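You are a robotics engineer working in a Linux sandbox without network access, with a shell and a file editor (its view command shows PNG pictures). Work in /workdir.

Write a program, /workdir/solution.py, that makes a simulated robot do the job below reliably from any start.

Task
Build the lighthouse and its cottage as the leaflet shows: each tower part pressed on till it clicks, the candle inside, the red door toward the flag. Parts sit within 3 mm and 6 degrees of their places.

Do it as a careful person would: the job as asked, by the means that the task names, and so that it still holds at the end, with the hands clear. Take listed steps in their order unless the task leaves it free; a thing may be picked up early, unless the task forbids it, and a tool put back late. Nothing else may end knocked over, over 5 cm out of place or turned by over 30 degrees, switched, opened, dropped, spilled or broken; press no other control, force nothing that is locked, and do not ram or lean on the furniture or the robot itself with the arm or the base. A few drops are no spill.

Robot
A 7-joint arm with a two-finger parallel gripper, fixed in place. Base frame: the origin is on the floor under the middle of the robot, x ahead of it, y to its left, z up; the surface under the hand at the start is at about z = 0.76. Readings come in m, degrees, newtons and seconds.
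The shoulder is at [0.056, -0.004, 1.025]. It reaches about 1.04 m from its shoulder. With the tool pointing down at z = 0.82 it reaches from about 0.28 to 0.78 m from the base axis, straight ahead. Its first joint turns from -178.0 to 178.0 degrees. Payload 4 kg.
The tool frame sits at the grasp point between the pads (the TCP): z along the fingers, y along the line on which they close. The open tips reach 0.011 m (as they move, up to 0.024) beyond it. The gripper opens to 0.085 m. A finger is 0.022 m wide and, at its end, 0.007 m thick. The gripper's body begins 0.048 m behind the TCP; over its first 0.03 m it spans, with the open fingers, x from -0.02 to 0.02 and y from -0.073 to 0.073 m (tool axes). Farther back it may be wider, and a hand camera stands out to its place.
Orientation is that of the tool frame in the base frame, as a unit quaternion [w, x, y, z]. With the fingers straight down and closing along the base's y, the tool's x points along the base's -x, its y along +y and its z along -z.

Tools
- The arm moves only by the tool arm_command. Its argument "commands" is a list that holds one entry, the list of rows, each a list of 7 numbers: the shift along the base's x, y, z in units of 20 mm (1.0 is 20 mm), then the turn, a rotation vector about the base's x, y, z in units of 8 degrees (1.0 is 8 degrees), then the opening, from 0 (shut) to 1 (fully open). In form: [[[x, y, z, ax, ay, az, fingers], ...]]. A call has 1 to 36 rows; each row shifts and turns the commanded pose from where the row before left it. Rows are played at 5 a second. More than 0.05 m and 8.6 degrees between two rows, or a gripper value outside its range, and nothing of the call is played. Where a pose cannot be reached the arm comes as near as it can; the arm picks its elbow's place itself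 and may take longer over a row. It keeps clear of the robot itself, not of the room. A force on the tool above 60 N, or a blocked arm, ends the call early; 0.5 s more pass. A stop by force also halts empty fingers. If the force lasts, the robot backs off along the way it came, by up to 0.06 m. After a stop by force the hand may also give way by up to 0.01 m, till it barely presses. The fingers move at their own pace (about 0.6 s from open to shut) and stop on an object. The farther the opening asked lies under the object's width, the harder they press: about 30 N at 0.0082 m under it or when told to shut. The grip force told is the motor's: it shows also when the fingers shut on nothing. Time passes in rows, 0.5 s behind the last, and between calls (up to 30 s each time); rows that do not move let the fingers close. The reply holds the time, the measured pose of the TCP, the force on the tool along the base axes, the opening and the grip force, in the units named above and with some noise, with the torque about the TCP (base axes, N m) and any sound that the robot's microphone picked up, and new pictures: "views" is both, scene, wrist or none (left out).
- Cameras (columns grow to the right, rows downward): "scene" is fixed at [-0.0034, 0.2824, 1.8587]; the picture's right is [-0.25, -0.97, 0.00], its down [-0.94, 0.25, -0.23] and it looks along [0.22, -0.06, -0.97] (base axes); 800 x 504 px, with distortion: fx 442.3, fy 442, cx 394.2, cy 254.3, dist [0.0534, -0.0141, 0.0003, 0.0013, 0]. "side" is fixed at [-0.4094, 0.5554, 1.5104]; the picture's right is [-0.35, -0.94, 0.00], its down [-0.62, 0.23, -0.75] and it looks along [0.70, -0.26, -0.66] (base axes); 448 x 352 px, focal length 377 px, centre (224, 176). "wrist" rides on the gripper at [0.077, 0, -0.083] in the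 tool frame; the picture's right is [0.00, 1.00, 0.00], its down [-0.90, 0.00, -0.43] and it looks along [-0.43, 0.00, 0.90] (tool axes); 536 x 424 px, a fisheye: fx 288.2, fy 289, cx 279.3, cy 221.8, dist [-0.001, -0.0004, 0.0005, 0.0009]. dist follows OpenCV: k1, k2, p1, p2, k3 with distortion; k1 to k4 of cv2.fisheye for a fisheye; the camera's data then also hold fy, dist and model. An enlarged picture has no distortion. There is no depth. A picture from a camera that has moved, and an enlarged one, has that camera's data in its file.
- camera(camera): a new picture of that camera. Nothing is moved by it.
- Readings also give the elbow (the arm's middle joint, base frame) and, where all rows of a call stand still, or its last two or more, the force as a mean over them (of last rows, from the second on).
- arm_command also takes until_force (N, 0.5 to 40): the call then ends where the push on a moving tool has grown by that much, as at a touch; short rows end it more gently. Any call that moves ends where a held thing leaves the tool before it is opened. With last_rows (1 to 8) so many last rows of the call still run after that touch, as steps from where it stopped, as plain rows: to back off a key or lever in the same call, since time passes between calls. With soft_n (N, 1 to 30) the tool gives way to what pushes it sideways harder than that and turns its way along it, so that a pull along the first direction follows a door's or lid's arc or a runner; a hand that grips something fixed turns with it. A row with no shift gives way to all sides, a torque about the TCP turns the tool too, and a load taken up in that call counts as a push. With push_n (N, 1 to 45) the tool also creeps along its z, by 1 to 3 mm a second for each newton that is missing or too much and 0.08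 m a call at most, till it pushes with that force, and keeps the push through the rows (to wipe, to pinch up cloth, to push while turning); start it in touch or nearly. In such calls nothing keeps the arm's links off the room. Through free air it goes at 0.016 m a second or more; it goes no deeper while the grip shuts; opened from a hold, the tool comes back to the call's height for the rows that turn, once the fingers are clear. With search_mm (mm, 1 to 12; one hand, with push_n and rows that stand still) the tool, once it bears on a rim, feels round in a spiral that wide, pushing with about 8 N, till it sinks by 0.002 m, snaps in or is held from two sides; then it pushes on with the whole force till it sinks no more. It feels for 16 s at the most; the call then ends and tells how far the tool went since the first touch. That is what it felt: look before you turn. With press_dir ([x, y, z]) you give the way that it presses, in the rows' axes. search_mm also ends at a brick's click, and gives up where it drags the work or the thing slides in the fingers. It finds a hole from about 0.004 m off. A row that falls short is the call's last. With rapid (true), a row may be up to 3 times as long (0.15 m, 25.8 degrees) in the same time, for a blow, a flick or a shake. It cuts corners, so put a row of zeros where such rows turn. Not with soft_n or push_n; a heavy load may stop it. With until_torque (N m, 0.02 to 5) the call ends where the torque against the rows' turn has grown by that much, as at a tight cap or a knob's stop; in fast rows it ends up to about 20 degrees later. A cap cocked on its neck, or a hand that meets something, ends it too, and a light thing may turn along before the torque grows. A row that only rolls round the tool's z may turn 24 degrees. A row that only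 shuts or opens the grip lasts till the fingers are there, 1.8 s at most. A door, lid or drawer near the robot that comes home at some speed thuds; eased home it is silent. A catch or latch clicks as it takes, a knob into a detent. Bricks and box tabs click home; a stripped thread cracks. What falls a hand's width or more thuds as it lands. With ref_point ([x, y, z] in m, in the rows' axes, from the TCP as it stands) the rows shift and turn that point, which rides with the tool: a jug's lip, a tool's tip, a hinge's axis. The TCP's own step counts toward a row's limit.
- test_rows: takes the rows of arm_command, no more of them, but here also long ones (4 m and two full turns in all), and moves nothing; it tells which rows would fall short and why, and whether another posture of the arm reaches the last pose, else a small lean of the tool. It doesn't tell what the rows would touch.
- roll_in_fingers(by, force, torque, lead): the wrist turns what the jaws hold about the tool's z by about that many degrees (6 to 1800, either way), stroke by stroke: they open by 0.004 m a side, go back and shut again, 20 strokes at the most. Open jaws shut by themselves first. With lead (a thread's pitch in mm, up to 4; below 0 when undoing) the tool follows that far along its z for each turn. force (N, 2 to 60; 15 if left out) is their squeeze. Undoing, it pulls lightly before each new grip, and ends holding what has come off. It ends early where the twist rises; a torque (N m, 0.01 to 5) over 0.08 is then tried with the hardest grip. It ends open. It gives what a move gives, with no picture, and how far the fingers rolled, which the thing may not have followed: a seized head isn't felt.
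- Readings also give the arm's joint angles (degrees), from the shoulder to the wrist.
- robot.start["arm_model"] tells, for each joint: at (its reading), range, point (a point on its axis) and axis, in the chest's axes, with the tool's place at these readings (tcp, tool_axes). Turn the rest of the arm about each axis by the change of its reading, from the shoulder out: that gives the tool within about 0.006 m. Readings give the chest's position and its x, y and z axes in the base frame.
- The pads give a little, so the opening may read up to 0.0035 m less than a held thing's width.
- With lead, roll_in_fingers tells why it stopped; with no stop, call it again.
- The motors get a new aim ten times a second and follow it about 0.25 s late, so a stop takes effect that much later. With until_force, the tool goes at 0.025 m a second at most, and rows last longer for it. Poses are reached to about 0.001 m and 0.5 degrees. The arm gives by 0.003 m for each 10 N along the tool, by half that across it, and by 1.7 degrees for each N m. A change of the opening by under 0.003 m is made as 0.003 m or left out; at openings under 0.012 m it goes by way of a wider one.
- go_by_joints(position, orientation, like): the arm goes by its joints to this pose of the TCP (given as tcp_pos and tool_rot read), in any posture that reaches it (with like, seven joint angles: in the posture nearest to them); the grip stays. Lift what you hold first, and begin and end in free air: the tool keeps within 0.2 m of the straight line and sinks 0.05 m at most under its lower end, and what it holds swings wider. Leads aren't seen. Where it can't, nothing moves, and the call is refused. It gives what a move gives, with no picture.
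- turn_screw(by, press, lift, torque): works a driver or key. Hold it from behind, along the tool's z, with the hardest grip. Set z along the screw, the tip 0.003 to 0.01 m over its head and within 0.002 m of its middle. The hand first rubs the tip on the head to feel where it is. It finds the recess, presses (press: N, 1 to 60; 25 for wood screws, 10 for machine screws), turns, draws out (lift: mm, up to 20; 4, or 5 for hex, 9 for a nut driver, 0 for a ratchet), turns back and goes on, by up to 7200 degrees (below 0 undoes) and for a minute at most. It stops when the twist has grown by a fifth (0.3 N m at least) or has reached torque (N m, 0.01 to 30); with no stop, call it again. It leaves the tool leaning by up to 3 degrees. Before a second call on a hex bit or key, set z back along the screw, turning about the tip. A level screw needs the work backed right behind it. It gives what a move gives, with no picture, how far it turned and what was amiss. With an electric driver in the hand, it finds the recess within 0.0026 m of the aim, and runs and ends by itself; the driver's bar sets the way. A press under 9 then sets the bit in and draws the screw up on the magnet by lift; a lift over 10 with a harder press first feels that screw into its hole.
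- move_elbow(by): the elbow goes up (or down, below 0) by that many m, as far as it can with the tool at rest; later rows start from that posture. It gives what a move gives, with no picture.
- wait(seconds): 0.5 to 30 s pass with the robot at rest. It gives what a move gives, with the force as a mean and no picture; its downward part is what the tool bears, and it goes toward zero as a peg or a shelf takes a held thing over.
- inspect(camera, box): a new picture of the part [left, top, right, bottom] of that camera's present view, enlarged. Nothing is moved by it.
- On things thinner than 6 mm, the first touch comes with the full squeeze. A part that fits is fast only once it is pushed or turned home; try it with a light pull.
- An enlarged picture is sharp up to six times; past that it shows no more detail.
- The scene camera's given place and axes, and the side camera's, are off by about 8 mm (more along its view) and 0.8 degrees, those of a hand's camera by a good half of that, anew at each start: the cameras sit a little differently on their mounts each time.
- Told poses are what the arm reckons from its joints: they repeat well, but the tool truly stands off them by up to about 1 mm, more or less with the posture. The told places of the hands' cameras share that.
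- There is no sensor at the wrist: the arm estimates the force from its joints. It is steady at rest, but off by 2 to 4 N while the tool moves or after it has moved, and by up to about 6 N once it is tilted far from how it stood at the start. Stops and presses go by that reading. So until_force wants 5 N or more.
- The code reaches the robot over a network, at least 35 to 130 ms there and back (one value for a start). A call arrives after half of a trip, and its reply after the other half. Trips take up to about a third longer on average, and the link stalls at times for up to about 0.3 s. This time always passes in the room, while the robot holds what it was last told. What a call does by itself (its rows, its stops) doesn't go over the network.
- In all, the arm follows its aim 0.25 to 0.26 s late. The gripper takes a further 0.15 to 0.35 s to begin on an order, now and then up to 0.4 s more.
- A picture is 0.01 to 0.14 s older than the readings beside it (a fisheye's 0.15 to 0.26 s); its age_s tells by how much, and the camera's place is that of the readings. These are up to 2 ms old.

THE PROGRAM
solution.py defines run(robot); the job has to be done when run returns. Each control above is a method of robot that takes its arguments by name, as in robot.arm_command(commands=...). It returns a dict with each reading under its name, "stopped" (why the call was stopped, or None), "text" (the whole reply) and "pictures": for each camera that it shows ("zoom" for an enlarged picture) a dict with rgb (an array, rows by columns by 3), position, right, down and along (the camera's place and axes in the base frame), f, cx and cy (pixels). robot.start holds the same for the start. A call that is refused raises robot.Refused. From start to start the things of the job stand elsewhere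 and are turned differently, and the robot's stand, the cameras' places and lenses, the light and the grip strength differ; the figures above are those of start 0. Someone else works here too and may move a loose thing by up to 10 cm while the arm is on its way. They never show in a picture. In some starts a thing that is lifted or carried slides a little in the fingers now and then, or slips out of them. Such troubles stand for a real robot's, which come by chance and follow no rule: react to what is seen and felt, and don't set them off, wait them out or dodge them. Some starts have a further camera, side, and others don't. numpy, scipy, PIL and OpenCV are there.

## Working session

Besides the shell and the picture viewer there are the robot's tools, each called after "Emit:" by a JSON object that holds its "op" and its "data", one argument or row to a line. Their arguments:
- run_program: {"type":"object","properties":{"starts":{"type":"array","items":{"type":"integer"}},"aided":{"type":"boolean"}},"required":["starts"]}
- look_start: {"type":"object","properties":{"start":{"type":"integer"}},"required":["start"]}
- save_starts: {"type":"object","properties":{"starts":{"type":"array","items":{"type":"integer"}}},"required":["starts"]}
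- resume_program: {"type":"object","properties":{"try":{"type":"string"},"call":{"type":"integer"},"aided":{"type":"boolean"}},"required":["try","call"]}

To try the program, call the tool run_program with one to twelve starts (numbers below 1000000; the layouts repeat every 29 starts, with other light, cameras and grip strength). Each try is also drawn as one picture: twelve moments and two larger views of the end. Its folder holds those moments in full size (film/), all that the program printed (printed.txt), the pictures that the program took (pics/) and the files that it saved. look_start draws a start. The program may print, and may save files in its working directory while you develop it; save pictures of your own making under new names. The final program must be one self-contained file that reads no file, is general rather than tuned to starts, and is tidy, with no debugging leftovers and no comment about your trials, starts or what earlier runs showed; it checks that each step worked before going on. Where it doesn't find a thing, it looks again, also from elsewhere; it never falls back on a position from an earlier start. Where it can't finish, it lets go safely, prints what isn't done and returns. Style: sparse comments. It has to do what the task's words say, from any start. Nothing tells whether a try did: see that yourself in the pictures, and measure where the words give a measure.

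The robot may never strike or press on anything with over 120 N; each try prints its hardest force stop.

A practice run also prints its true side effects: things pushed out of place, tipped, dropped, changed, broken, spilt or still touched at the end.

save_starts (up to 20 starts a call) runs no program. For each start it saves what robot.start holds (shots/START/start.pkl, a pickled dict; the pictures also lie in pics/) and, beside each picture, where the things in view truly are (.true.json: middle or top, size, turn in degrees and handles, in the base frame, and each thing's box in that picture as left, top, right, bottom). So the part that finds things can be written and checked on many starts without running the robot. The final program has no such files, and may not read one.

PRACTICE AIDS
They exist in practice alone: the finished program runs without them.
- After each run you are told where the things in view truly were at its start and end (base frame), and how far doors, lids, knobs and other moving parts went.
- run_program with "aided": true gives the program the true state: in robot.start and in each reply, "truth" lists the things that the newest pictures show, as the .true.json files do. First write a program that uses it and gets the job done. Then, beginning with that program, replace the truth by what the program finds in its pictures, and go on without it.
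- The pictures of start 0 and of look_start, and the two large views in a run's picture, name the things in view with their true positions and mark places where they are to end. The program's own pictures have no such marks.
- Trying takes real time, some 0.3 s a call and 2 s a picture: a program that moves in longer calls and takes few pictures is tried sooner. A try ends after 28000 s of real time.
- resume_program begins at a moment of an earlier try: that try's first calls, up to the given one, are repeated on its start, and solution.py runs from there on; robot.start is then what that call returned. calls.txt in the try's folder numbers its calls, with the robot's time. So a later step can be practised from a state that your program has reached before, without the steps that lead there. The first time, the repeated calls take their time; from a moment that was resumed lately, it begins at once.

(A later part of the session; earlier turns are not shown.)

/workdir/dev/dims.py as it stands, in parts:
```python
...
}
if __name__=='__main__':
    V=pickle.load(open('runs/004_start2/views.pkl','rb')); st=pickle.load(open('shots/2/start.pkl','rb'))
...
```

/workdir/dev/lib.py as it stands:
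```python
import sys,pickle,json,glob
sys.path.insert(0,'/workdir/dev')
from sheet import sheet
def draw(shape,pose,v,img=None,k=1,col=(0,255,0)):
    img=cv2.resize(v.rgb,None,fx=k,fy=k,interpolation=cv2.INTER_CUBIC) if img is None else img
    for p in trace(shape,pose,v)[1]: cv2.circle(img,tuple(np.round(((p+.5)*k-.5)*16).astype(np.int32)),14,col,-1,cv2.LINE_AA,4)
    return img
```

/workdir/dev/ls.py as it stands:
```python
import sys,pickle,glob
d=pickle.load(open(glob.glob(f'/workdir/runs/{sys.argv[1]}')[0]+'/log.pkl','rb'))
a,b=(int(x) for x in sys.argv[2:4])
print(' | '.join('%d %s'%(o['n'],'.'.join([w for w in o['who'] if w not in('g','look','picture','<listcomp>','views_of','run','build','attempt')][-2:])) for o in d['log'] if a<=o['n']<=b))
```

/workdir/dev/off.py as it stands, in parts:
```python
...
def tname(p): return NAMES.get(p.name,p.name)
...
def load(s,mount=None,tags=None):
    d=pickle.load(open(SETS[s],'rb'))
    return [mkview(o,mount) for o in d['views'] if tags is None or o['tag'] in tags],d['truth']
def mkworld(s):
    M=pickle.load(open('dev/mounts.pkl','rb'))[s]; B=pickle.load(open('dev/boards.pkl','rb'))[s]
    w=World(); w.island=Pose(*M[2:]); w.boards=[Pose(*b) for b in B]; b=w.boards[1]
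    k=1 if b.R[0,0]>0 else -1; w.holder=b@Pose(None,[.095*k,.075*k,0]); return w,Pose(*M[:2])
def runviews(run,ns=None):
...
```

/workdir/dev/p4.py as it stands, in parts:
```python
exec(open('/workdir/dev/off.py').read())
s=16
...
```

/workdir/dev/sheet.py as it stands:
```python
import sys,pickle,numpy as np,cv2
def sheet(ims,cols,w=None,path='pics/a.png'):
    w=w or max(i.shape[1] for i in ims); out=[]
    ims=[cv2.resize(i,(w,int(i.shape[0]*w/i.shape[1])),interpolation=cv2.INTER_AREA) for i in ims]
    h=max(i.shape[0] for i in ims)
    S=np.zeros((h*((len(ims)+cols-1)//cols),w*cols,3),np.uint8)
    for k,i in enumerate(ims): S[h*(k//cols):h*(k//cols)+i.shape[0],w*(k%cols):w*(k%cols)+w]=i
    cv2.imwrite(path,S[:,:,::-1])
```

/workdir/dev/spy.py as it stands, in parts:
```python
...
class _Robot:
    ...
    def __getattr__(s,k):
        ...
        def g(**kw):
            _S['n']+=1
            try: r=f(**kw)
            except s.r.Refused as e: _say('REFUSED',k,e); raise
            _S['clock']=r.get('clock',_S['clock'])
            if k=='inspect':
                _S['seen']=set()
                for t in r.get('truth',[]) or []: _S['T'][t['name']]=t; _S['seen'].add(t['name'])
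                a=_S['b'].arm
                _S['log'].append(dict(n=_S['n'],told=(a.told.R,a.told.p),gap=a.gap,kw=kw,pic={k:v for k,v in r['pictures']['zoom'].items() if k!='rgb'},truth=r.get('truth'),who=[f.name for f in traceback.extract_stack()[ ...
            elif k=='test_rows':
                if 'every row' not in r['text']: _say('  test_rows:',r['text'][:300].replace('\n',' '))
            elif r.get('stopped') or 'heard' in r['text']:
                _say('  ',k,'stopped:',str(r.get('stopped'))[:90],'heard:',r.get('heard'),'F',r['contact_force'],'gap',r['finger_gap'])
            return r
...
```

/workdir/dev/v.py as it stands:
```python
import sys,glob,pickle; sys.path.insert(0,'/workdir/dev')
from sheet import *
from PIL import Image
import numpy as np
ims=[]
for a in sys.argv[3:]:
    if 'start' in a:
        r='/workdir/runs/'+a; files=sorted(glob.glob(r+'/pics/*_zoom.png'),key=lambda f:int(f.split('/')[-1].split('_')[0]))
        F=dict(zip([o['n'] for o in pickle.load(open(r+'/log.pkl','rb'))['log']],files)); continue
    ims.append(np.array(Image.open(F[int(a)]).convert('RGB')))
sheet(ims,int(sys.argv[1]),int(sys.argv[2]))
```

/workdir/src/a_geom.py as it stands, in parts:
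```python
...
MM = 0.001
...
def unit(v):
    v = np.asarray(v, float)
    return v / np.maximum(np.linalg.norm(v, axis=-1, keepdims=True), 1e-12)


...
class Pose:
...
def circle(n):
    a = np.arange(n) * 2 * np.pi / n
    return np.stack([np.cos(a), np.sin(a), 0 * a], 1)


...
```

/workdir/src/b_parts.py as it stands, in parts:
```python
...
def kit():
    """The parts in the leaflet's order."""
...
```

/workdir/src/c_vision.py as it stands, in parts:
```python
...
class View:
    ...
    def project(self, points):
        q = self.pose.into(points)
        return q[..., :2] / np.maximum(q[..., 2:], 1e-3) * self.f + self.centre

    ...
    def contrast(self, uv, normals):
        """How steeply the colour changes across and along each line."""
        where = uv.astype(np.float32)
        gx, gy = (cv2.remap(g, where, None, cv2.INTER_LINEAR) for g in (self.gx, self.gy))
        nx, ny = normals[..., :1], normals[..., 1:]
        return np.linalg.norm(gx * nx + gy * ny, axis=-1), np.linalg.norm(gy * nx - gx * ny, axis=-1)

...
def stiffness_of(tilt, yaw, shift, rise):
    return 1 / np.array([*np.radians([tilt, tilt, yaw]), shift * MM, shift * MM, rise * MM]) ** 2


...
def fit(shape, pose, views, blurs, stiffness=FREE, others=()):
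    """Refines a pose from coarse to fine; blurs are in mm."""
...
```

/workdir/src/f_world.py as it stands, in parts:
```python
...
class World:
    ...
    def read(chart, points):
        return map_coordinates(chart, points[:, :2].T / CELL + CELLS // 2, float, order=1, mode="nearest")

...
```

```bash
cd /workdir && sed -i "s/_say('  ',k,'stopped:',str(r.get('stopped'))\[:90\],'heard:'/_say('  ','stop:',str(r.get('stopped')).replace('stopped in ','').replace('the force on the tool changed by as much as was asked','asked')[:60].split(';')[0],'heard:'/" dev/spy.py; grep -v '^$' runs/011_start6/printed.txt | grep -v "grasp change\|island True\|arm_command stopped: stopped in row" | cut -c1-150 | tail -n 32; echo; grep -v '^$' runs/011_start0/printed.txt | cut -c1-150 | sed -n '18,70p'
```

```text
 770 1039  slid False [0.7 0.7 4.3] F [-0.3 -0.4  1.1]
 781 1048  lined up [-0.2  0.1 10.8] 0.3 F [-0.7  0.   0.8]
 782 1050  slid False [-0.1 -0.3  5.1] F [ 0.6 -0.3  1.3]
 791 1058  lined up [ 0.  -0.1 10.9] 0.3 F [-1.8 -1.8  0.5]
 792 1060  slid False [0.  0.3 4.8] F [-1.7 -1.2  1.4]
 793 1062 TROUBLE in attempt : it does not go on
 800 1075 == candle
 806 1085  confirm candle True d[0.1 1.8 1.7] tilt 0.3/0 yaw -0/125.0 0.53
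 806 1085  to_seat w24 pitch 0 tip [0. 0. 9.] | tilt 0 roll 85 op 42 c0.00 | tilt 0 roll -4 op 42 c0.00 | 1.11 0.1s
 816 1099  reach d[0.1 1.8 1.7] tilt 0.3/0 yaw -0/125.0 tool err [ 0.3  0.2 -0.5] F [-0.3 -0.9  0.3] q [  4.  41. -29. 104.  28.  42.  57.]
 817 1101  took gap 24.0
 827 1111  lined up [-0.2  0.1 11.6] 0.4 F [-0.1 -0.6 -0.1]
 828 1113  slid False [ 0.1 -0.3  4.5] F [-0.4  0.1  1.3]
 839 1123  lined up [-0.   0.2 10.4] 0.4 F [-0.6 -0.5  1.5]
 840 1124  slid False [0.3 0.7 4.8] F [ 0.1 -1.1  2.8]
 852 1135  lined up [ 0.4  0.3 11. ] 0.3 F [-0.5 -0.1  0.7]
 853 1137  slid False [0.5 0.3 4.6] F [ 0.5 -0.3  1.6]
 854 1139 TROUBLE in attempt : it does not go on
 861 1151 == candle
 867 1159  confirm candle True d[-0.9  1.8  1.3] tilt 0.2/0 yaw -0/124.0 0.52
 867 1159  to_seat w24 pitch 0 tip [0. 0. 9.] | tilt 0 roll -95 op 42 c0.00 | tilt 0 roll -4 op 42 c0.00 | 1.18 0.1s
 875 1170  reach d[-0.8  1.8  1.4] tilt 0.2/0 yaw -0/124.0 tool err [0.1 0.4 0.2] F [-0.2 -1.2  0.7] q [ 33.  37.  15. 106. -14.  38. -85.]
 876 1172  took gap 24.0
 885 1184  lined up [-0.2  0.  11. ] 0.4 F [ 0.3  0.  -0.3]
 886 1185  slid False [0.3 0.4 4.6] F [ 0.6 -0.7  1.6]
 895 1193  lined up [ 0.2 -0.  10.9] 0.2 F [-0.3 -0.3  0. ]
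 896 1195  slid False [-0.2  0.3  4.7] F [-0.8 -0.4  1.7]
 908 1206  lined up [ 0.9 -0.2 11.4] 0.1 F [ 0.8  0.1 -0.2]
 909 1208  slid False [0.6 0.5 4.4] F [ 0.3 -0.7  1.6]
 910 1209 TROUBLE in attempt : it does not go on
Not done: the candle: it does not go on
 919 1229 END cpu 86 ['candle', 'lantern', 'dome']

  78  138  reach d[0.5 1.9 0.9] tilt 89.9/90 yaw -46/-46.0 tool err [-0.2 -0.1 -0.5] F [-2.   1.4 -0.3] q [-21.  48. -34. 107.  16.   9.  29.]
  79  139  took gap 5.9
  84  150  island True [ 0.8  0.5 -0.1] -0.2 0.61
  85  150  grasp change [ 1.3 -0.1  0.9] [-1.3  1.1 -0.7] 0.57 d[0.  0.6 0.1] tilt 1.1/1 yaw 26/30.0
  88  153  grasp change [ 0.7 -0.2 -0.5] [-2.2  0.3 -1.2] 0.54 d[-0.   1.2  0.4] tilt 0.3/1 yaw 28/30.0
  91  156  lined up [-0.2 -0.2 20.6] 0.3 F [ 1.   2.  -1.8]
  92  159    arm_command stopped: stopped in row 11: the force on the tool changed by as much as was asked; the commanded po heard: None F [0.6, 1.8, 
  92  159  slid True [ 0.6  0.1 -0. ] F [0.6 1.8 0.3]
  96  163  on_seat True [ 1.1 -0.3 -0.3] yaw 75.3 0.46 d[-0.2  0.5  0.5] tilt 0.3/0 yaw 26/28.0
 104  176  reach d[-0.8  1.6  0.4] tilt 0.3/0 yaw 25/28.0 tool err [-0.2  0.3 -0.2] F [-1.3  1.7  2. ] q [ 65.  32.  38. 110. -27.  46.  42.]
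 105  178  took gap 8.8
 110  185  on_seat False [-0.3 -0.1 -0.3] yaw -4.2 0.17 d[-4.7 -1.1  0.6] tilt 0.7/0 yaw -53/-32.0
 110  185 TROUBLE in attempt : it does not sit right
 110  185 == flag
 117  195  LOST flag
 117  195  confirm flag False NO POSE 
 123  204  scan [383.  262.3 769. ] ['flag']
 129  220  LOST flag
 129  220  confirm flag False NO POSE 
 135  238  LOST flag
 135  238  confirm flag False NO POSE 
 141  256  LOST flag
 141  256  confirm flag False NO POSE 
 147  263  scan [409.1 308.  769. ] ['flag']
 153  282  LOST flag
 153  282  confirm flag False NO POSE 
 159  305  LOST flag
 159  305  confirm flag False NO POSE 
 165  326  LOST flag
 165  326  confirm flag False NO POSE 
 171  334  scan [636.   92.8 769. ] ['flag']
 177  349  LOST flag
 177  349  confirm flag False NO POSE 
 183  369  LOST flag
 183  369  confirm flag False NO POSE 
 189  388  LOST flag
 189  388  confirm flag False NO POSE 
 195  397  scan [187.9 556.9 769. ] ['flag']
 201  417  scan [791.1 -87.7 769. ] ['flag']
 207  439  LOST flag
 207  439  confirm flag False NO POSE 
 213  463  LOST flag
 213  463  confirm flag False NO POSE 
 219  489  scan [ 27.1 703.7 769. ] ['flag']
 219  489 TROUBLE in attempt : it is nowhere in sight
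 219  489 == flag
 225  517  scan [852.9 165.2 769. ] ['flag']
 231  544  scan [636.   92.8 769. ] ['flag']
 237  561  LOST flag
 237  561  confirm flag False NO POSE 
 243  582  LOST flag
 243  582  confirm flag False NO POSE 
 249  601  LOST flag
```

```bash
cd /workdir && python3 dev/v.py 3 500 011_start6 316 319 331 332 335 $(python3 dev/ls.py 011_start6 320 326 | cut -d' ' -f1)
```

```text
(no output)
```

View /workdir/pics/a.png

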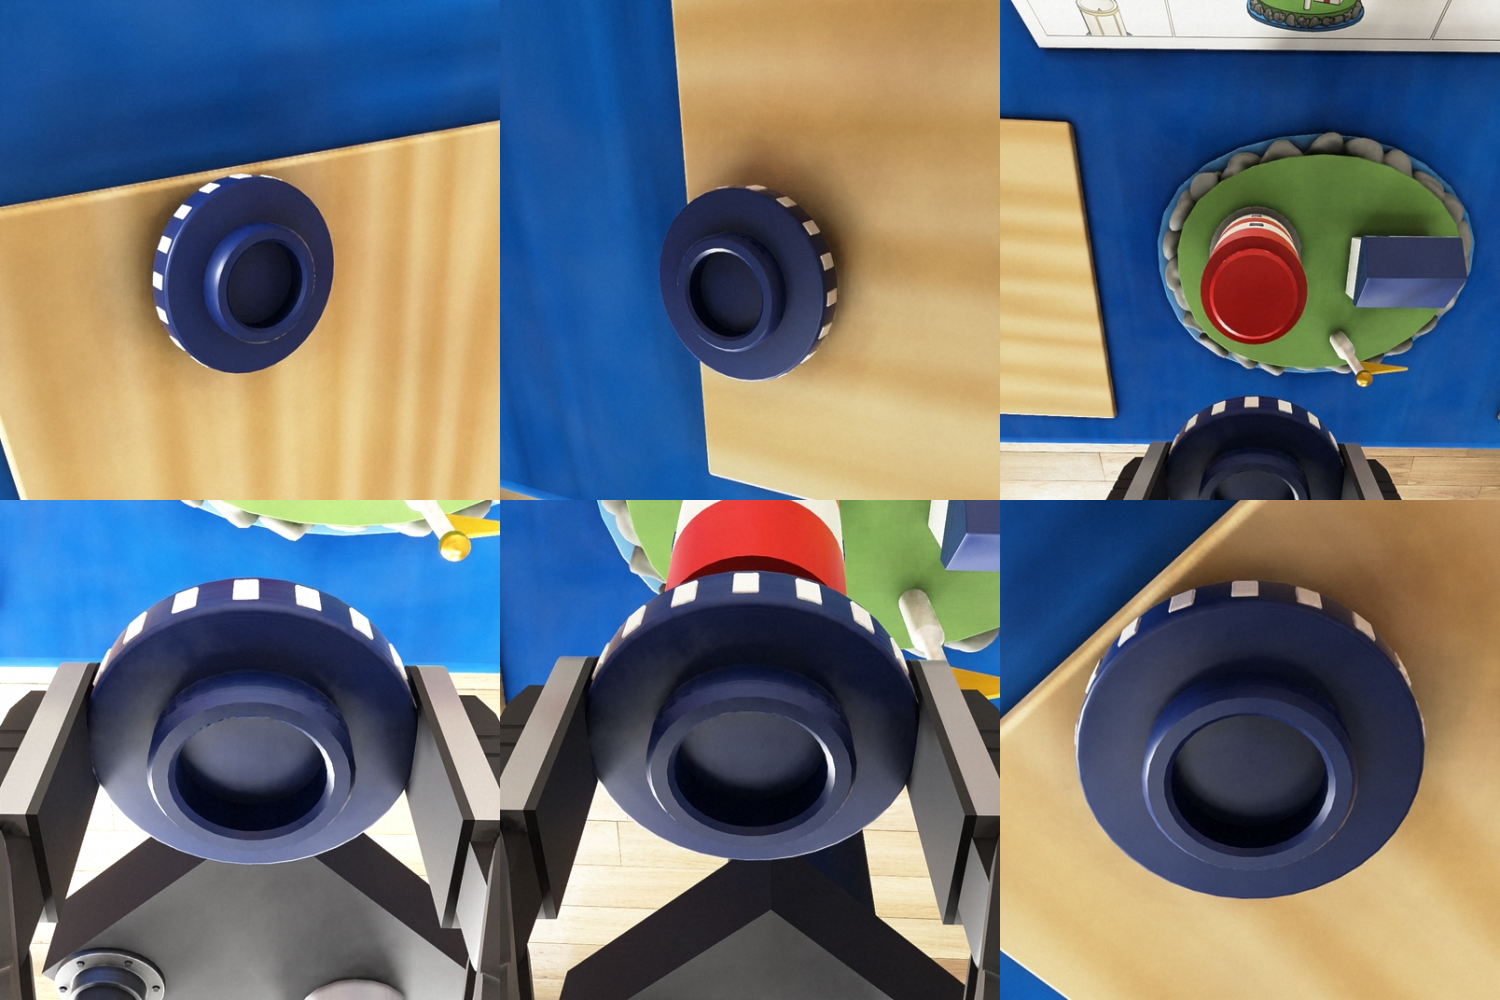

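```bash
cd /workdir && cat > dev/rz.py <<'E'
exec(open('/workdir/dev/off.py').read())
def rz(shape,sets,rmax,zs):
    rs=np.arange(0.5,rmax,.1); acc=np.zeros((len(zs),len(rs))); n=0
    c=circle(60)
    for pose,views in sets:
        for v in views:
            P=pose((c[None,None]*rs[None,:,None,None]+Z*zs[:,None,None,None])*MM); t=np.cross(Z,c)@pose.R.T
            uv=v.project(P); nr=unit(v.project(P+1e-4*t)-uv)[...,::-1]*[1,-1]
            a,l=v.contrast(uv.reshape(len(zs),-1,2),nr.reshape(len(zs),-1,2))
            net=np.maximum(a-3*l-1.5*v.noise,0); acc+=(net/(net+4)).reshape(len(zs),len(rs),-1).mean(2); n+=1
    return rs,acc/n
def show(shape,sets,rmax,h):
    zs=np.arange(-3,h+3,.1); rs,acc=rz(shape,sets,rmax,zs)
    im=cv2.applyColorMap((acc/acc.max()*255).astype(np.uint8)[::-1],cv2.COLORMAP_INFERNO)[...,::-1]; im=cv2.resize(im,None,fx=2,fy=2).copy()
    for p in np.unique(np.c_[np.hypot(*shape.points[:,:2].T),shape.points[:,2]].round(5),axis=0)*1e3:
        cv2.circle(im,(int((p[0]-.5)*20),int(im.shape[0]-(p[1]+3)*20)),4,(0,255,0),1)
    for z in range(0,int(h)+3,5): cv2.putText(im,str(z),(2,int(im.shape[0]-(z+3)*20)+4),0,.45,(255,255,255))
    for r in range(5,int(rmax),5): cv2.putText(im,'|%d'%r,(int((r-.5)*20)-2,im.shape[0]-4),0,.45,(255,255,255))
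    b=cv2.GaussianBlur(acc,(0,0),1); pk=np.argwhere((b==cv2.dilate(b,np.ones((9,9))))&(b>.3*b.max()))
    print(sorted([(round(float(b[i,j]),2),round(float(rs[j]),1),round(float(zs[i]),1)) for i,j in pk],reverse=True)[:14])
    return im
def sets_of(run,part,most=4):
    d=pickle.load(open(f'runs/{run}/log.pkl','rb'))['log']; out=[]; lines=open(f'runs/{run}/printed.txt').read().split('\n')
    for i,l in enumerate(lines):
        if f'confirm {part.name} True' in l and len(out)<most:
            n=int(l.split()[0]); k=[o['n'] for o in d].index(n); ns=[o['n'] for o in d[k-1:k+2]]
            V=list(runviews(run,ns).values()); t=V[0].T[tname(part)]
            p=Pose(None,[*t['centre'][:2],.7695]); p=fit(part.shape,p,V,(3,2,1.5,1,.7,.5,.3),stiffness_of(.01,5,5,.01)); out.append((p,V))
    return out
if __name__=='__main__':
  K={p.name:p for p in kit()}; ims=[]
  for n,rm,h in(('gallery',32,27),('candle',16,33)):
    ims.append(show(K[n].shape,sets_of('011_start6',K[n]),rm,h))
  H=max(i.shape[0] for i in ims); from PIL import Image
  Image.fromarray(np.hstack([np.pad(i,((H-i.shape[0],0),(0,10),(0,0))) for i in ims])).save('pics/a.png')
E
OMP_NUM_THREADS=2 python3 dev/rz.py
```

```text
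[(0.55, 29.1, 17.6), (0.36, 12.5, 24.6), (0.28, 13.6, 25.8), (0.21, 16.1, 25.6), (0.21, 14.1, 21.6), (0.18, 17.1, 17.7)]
[(0.38, 12.1, 19.7), (0.29, 4.4, 25.1), (0.18, 12.3, 1.4), (0.16, 0.8, 33.7), (0.13, 6.6, 27.8)]
```

View /workdir/pics/a.png

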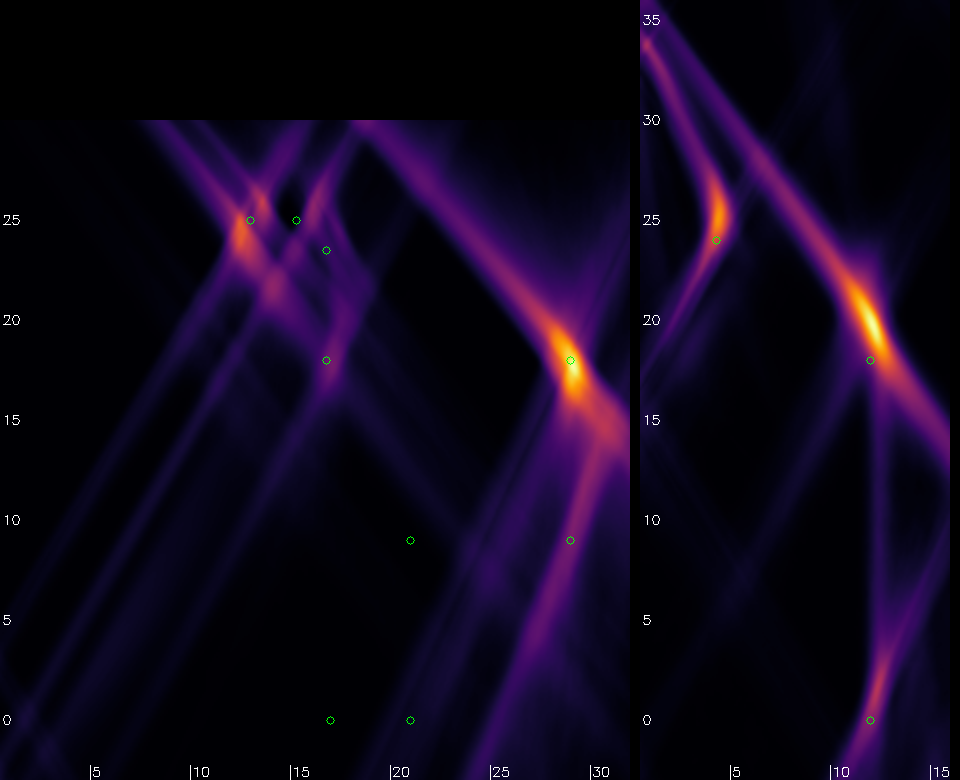

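```bash
cd /workdir && python3 - <<'E'
import pickle
d=pickle.load(open('runs/009_start3/views.pkl','rb'))
for t in d['truth'].values(): print(t['name'],t['size'],t['centre'][2],t['foot_top_z'],t['tilt'])
d=pickle.load(open('runs/011_start6/log.pkl','rb'))['log']
for t in d[-3]['truth']: print(t['name'],t['centre'],t['foot_top_z'])
E
cat > dev/rz2.py <<'E'
__name__='x'
exec(open('/workdir/dev/rz.py').read())
K={p.name:p for p in kit()}; ims=[]
def sets2(part):
    out=[]
    for s in sorted(SETS):
        w,m=mkworld(s); V,T=load(s,m,(tname(part),)); t=T[tname(part)]
        if len(V)>=2 and t['tilt']<1 and t['foot_top_z'][0]>.766:
            b=w.boards[1]
            p=Pose(None,[*t['centre'][:2],b.p[2]]); p=fit(part.shape,p,V,(3,2,1.5,1,.7,.5,.3),stiffness_of(.01,5,5,.01)); out.append((p,V))
    print(part.name,len(out)); return out
for n,rm,h in(('lantern',24,41),('dome',28,40)):
    ims.append(show(K[n].shape,sets2(K[n]),rm,h))
ims.append(show(K['large white storey'].shape,sets_of('011_start6',K['large white storey']),31,41))
H=max(i.shape[0] for i in ims); from PIL import Image
Image.fromarray(np.hstack([np.pad(i,((H-i.shape[0],0),(0,10),(0,0))) for i in ims])).save('pics/a.png')
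E
OMP_NUM_THREADS=2 python3 dev/rz2.py
```

```text
rocky island [0.255, 0.184, 0.041] 0.78 [0.76, 0.801] 0
battery candle [0.024, 0.024, 0.033] 0.785 [0.769, 0.802] 0
white cottage [0.056, 0.04, 0.037] 0.787 [0.769, 0.806] 0
blue cottage roof [0.06, 0.044, 0.026] 0.782 [0.769, 0.795] 0
yellow flag pole [0.04, 0.013, 0.099] 0.764 [0.755, 0.774] 90
large white storey [0.058, 0.058, 0.039] 0.788 [0.769, 0.808] 0
large red storey [0.054, 0.054, 0.039] 0.788 [0.769, 0.808] 0
small white storey [0.05, 0.05, 0.039] 0.786 [0.76, 0.811] 16
small red storey [0.046, 0.046, 0.039] 0.786 [0.758, 0.814] 21
blue gallery [0.058, 0.058, 0.025] 0.781 [0.769, 0.794] 0
clear lantern [0.042, 0.042, 0.038] 0.784 [0.759, 0.808] 15
red dome [0.051, 0.051, 0.038] 0.788 [0.769, 0.807] 0
cottage board [0.27, 0.24, 0.031] 0.775 [0.76, 0.791] 0
lighthouse leaflet [0.42, 0.193, 0.265] 0.893 [0.76, 1.025] 0
tower board [0.27, 0.24, 0.009] 0.764 [0.76, 0.769] 0
striped menu card [0.175, 0.1, 0.001] 0.799 [0.76, 0.838] 51
wrapped whale biscuit [0.104, 0.08, 0.018] 0.813 [0.804, 0.822] 0
wrapped lifebuoy biscuit [0.104, 0.08, 0.018] 0.831 [0.822, 0.84] 0
side plate [0.2, 0.197, 0.02] 0.77 [0.76, 0.78] 0
rocky island [0.415, 0.415, 0.78] [0.76, 0.801]
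battery candle [0.353, 0.42, 0.985] [0.968, 1.002]
white cottage [0.454, 0.385, 0.808] [0.79, 0.827]
blue cottage roof [0.454, 0.385, 0.833] [0.82, 0.846]
yellow flag pole [0.403, 0.356, 0.822] [0.773, 0.872]
large white storey [0.389, 0.457, 0.815] [0.795, 0.834]
large red storey [0.389, 0.457, 0.847] [0.827, 0.866]
small white storey [0.389, 0.457, 0.879] [0.859, 0.898]
small red storey [0.389, 0.457, 0.911] [0.891, 0.93]
blue gallery [0.389, 0.457, 0.936] [0.924, 0.949]
clear lantern [0.534, 0.264, 0.785] [0.758, 0.812]
red dome [0.52, 0.123, 0.788] [0.769, 0.807]
lighthouse leaflet [0.594, 0.565, 0.893] [0.76, 1.025]
tower board [0.177, 0.626, 0.764] [0.76, 0.769]
striped menu card [0.309, 0.813, 0.802] [0.76, 0.844]
lantern 5
[(0.49, 20.9, 38.8), (0.39, 20.8, 35.0), (0.39, 20.0, 36.4), (0.37, 21.6, 37.1), (0.27, 21.4, 1.7), (0.27, 20.5, 3.3), (0.25, 20.8, -0.3), (0.25, 19.0, 41.1), (0.22, 20.0, 1.3), (0.2, 17.7, 38.9), (0.19, 19.6, -3.0), (0.17, 18.8, -2.0)]
dome 0
[]
[(0.44, 27.1, 32.5), (0.32, 29.2, 0.4), (0.29, 22.8, 38.0), (0.26, 24.4, 36.2), (0.22, 21.3, 39.8), (0.19, 29.7, 28.9), (0.14, 22.9, 33.0)]<string>:11: RuntimeWarning: invalid value encountered in divide
<string>:14: RuntimeWarning: invalid value encountered in cast
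```

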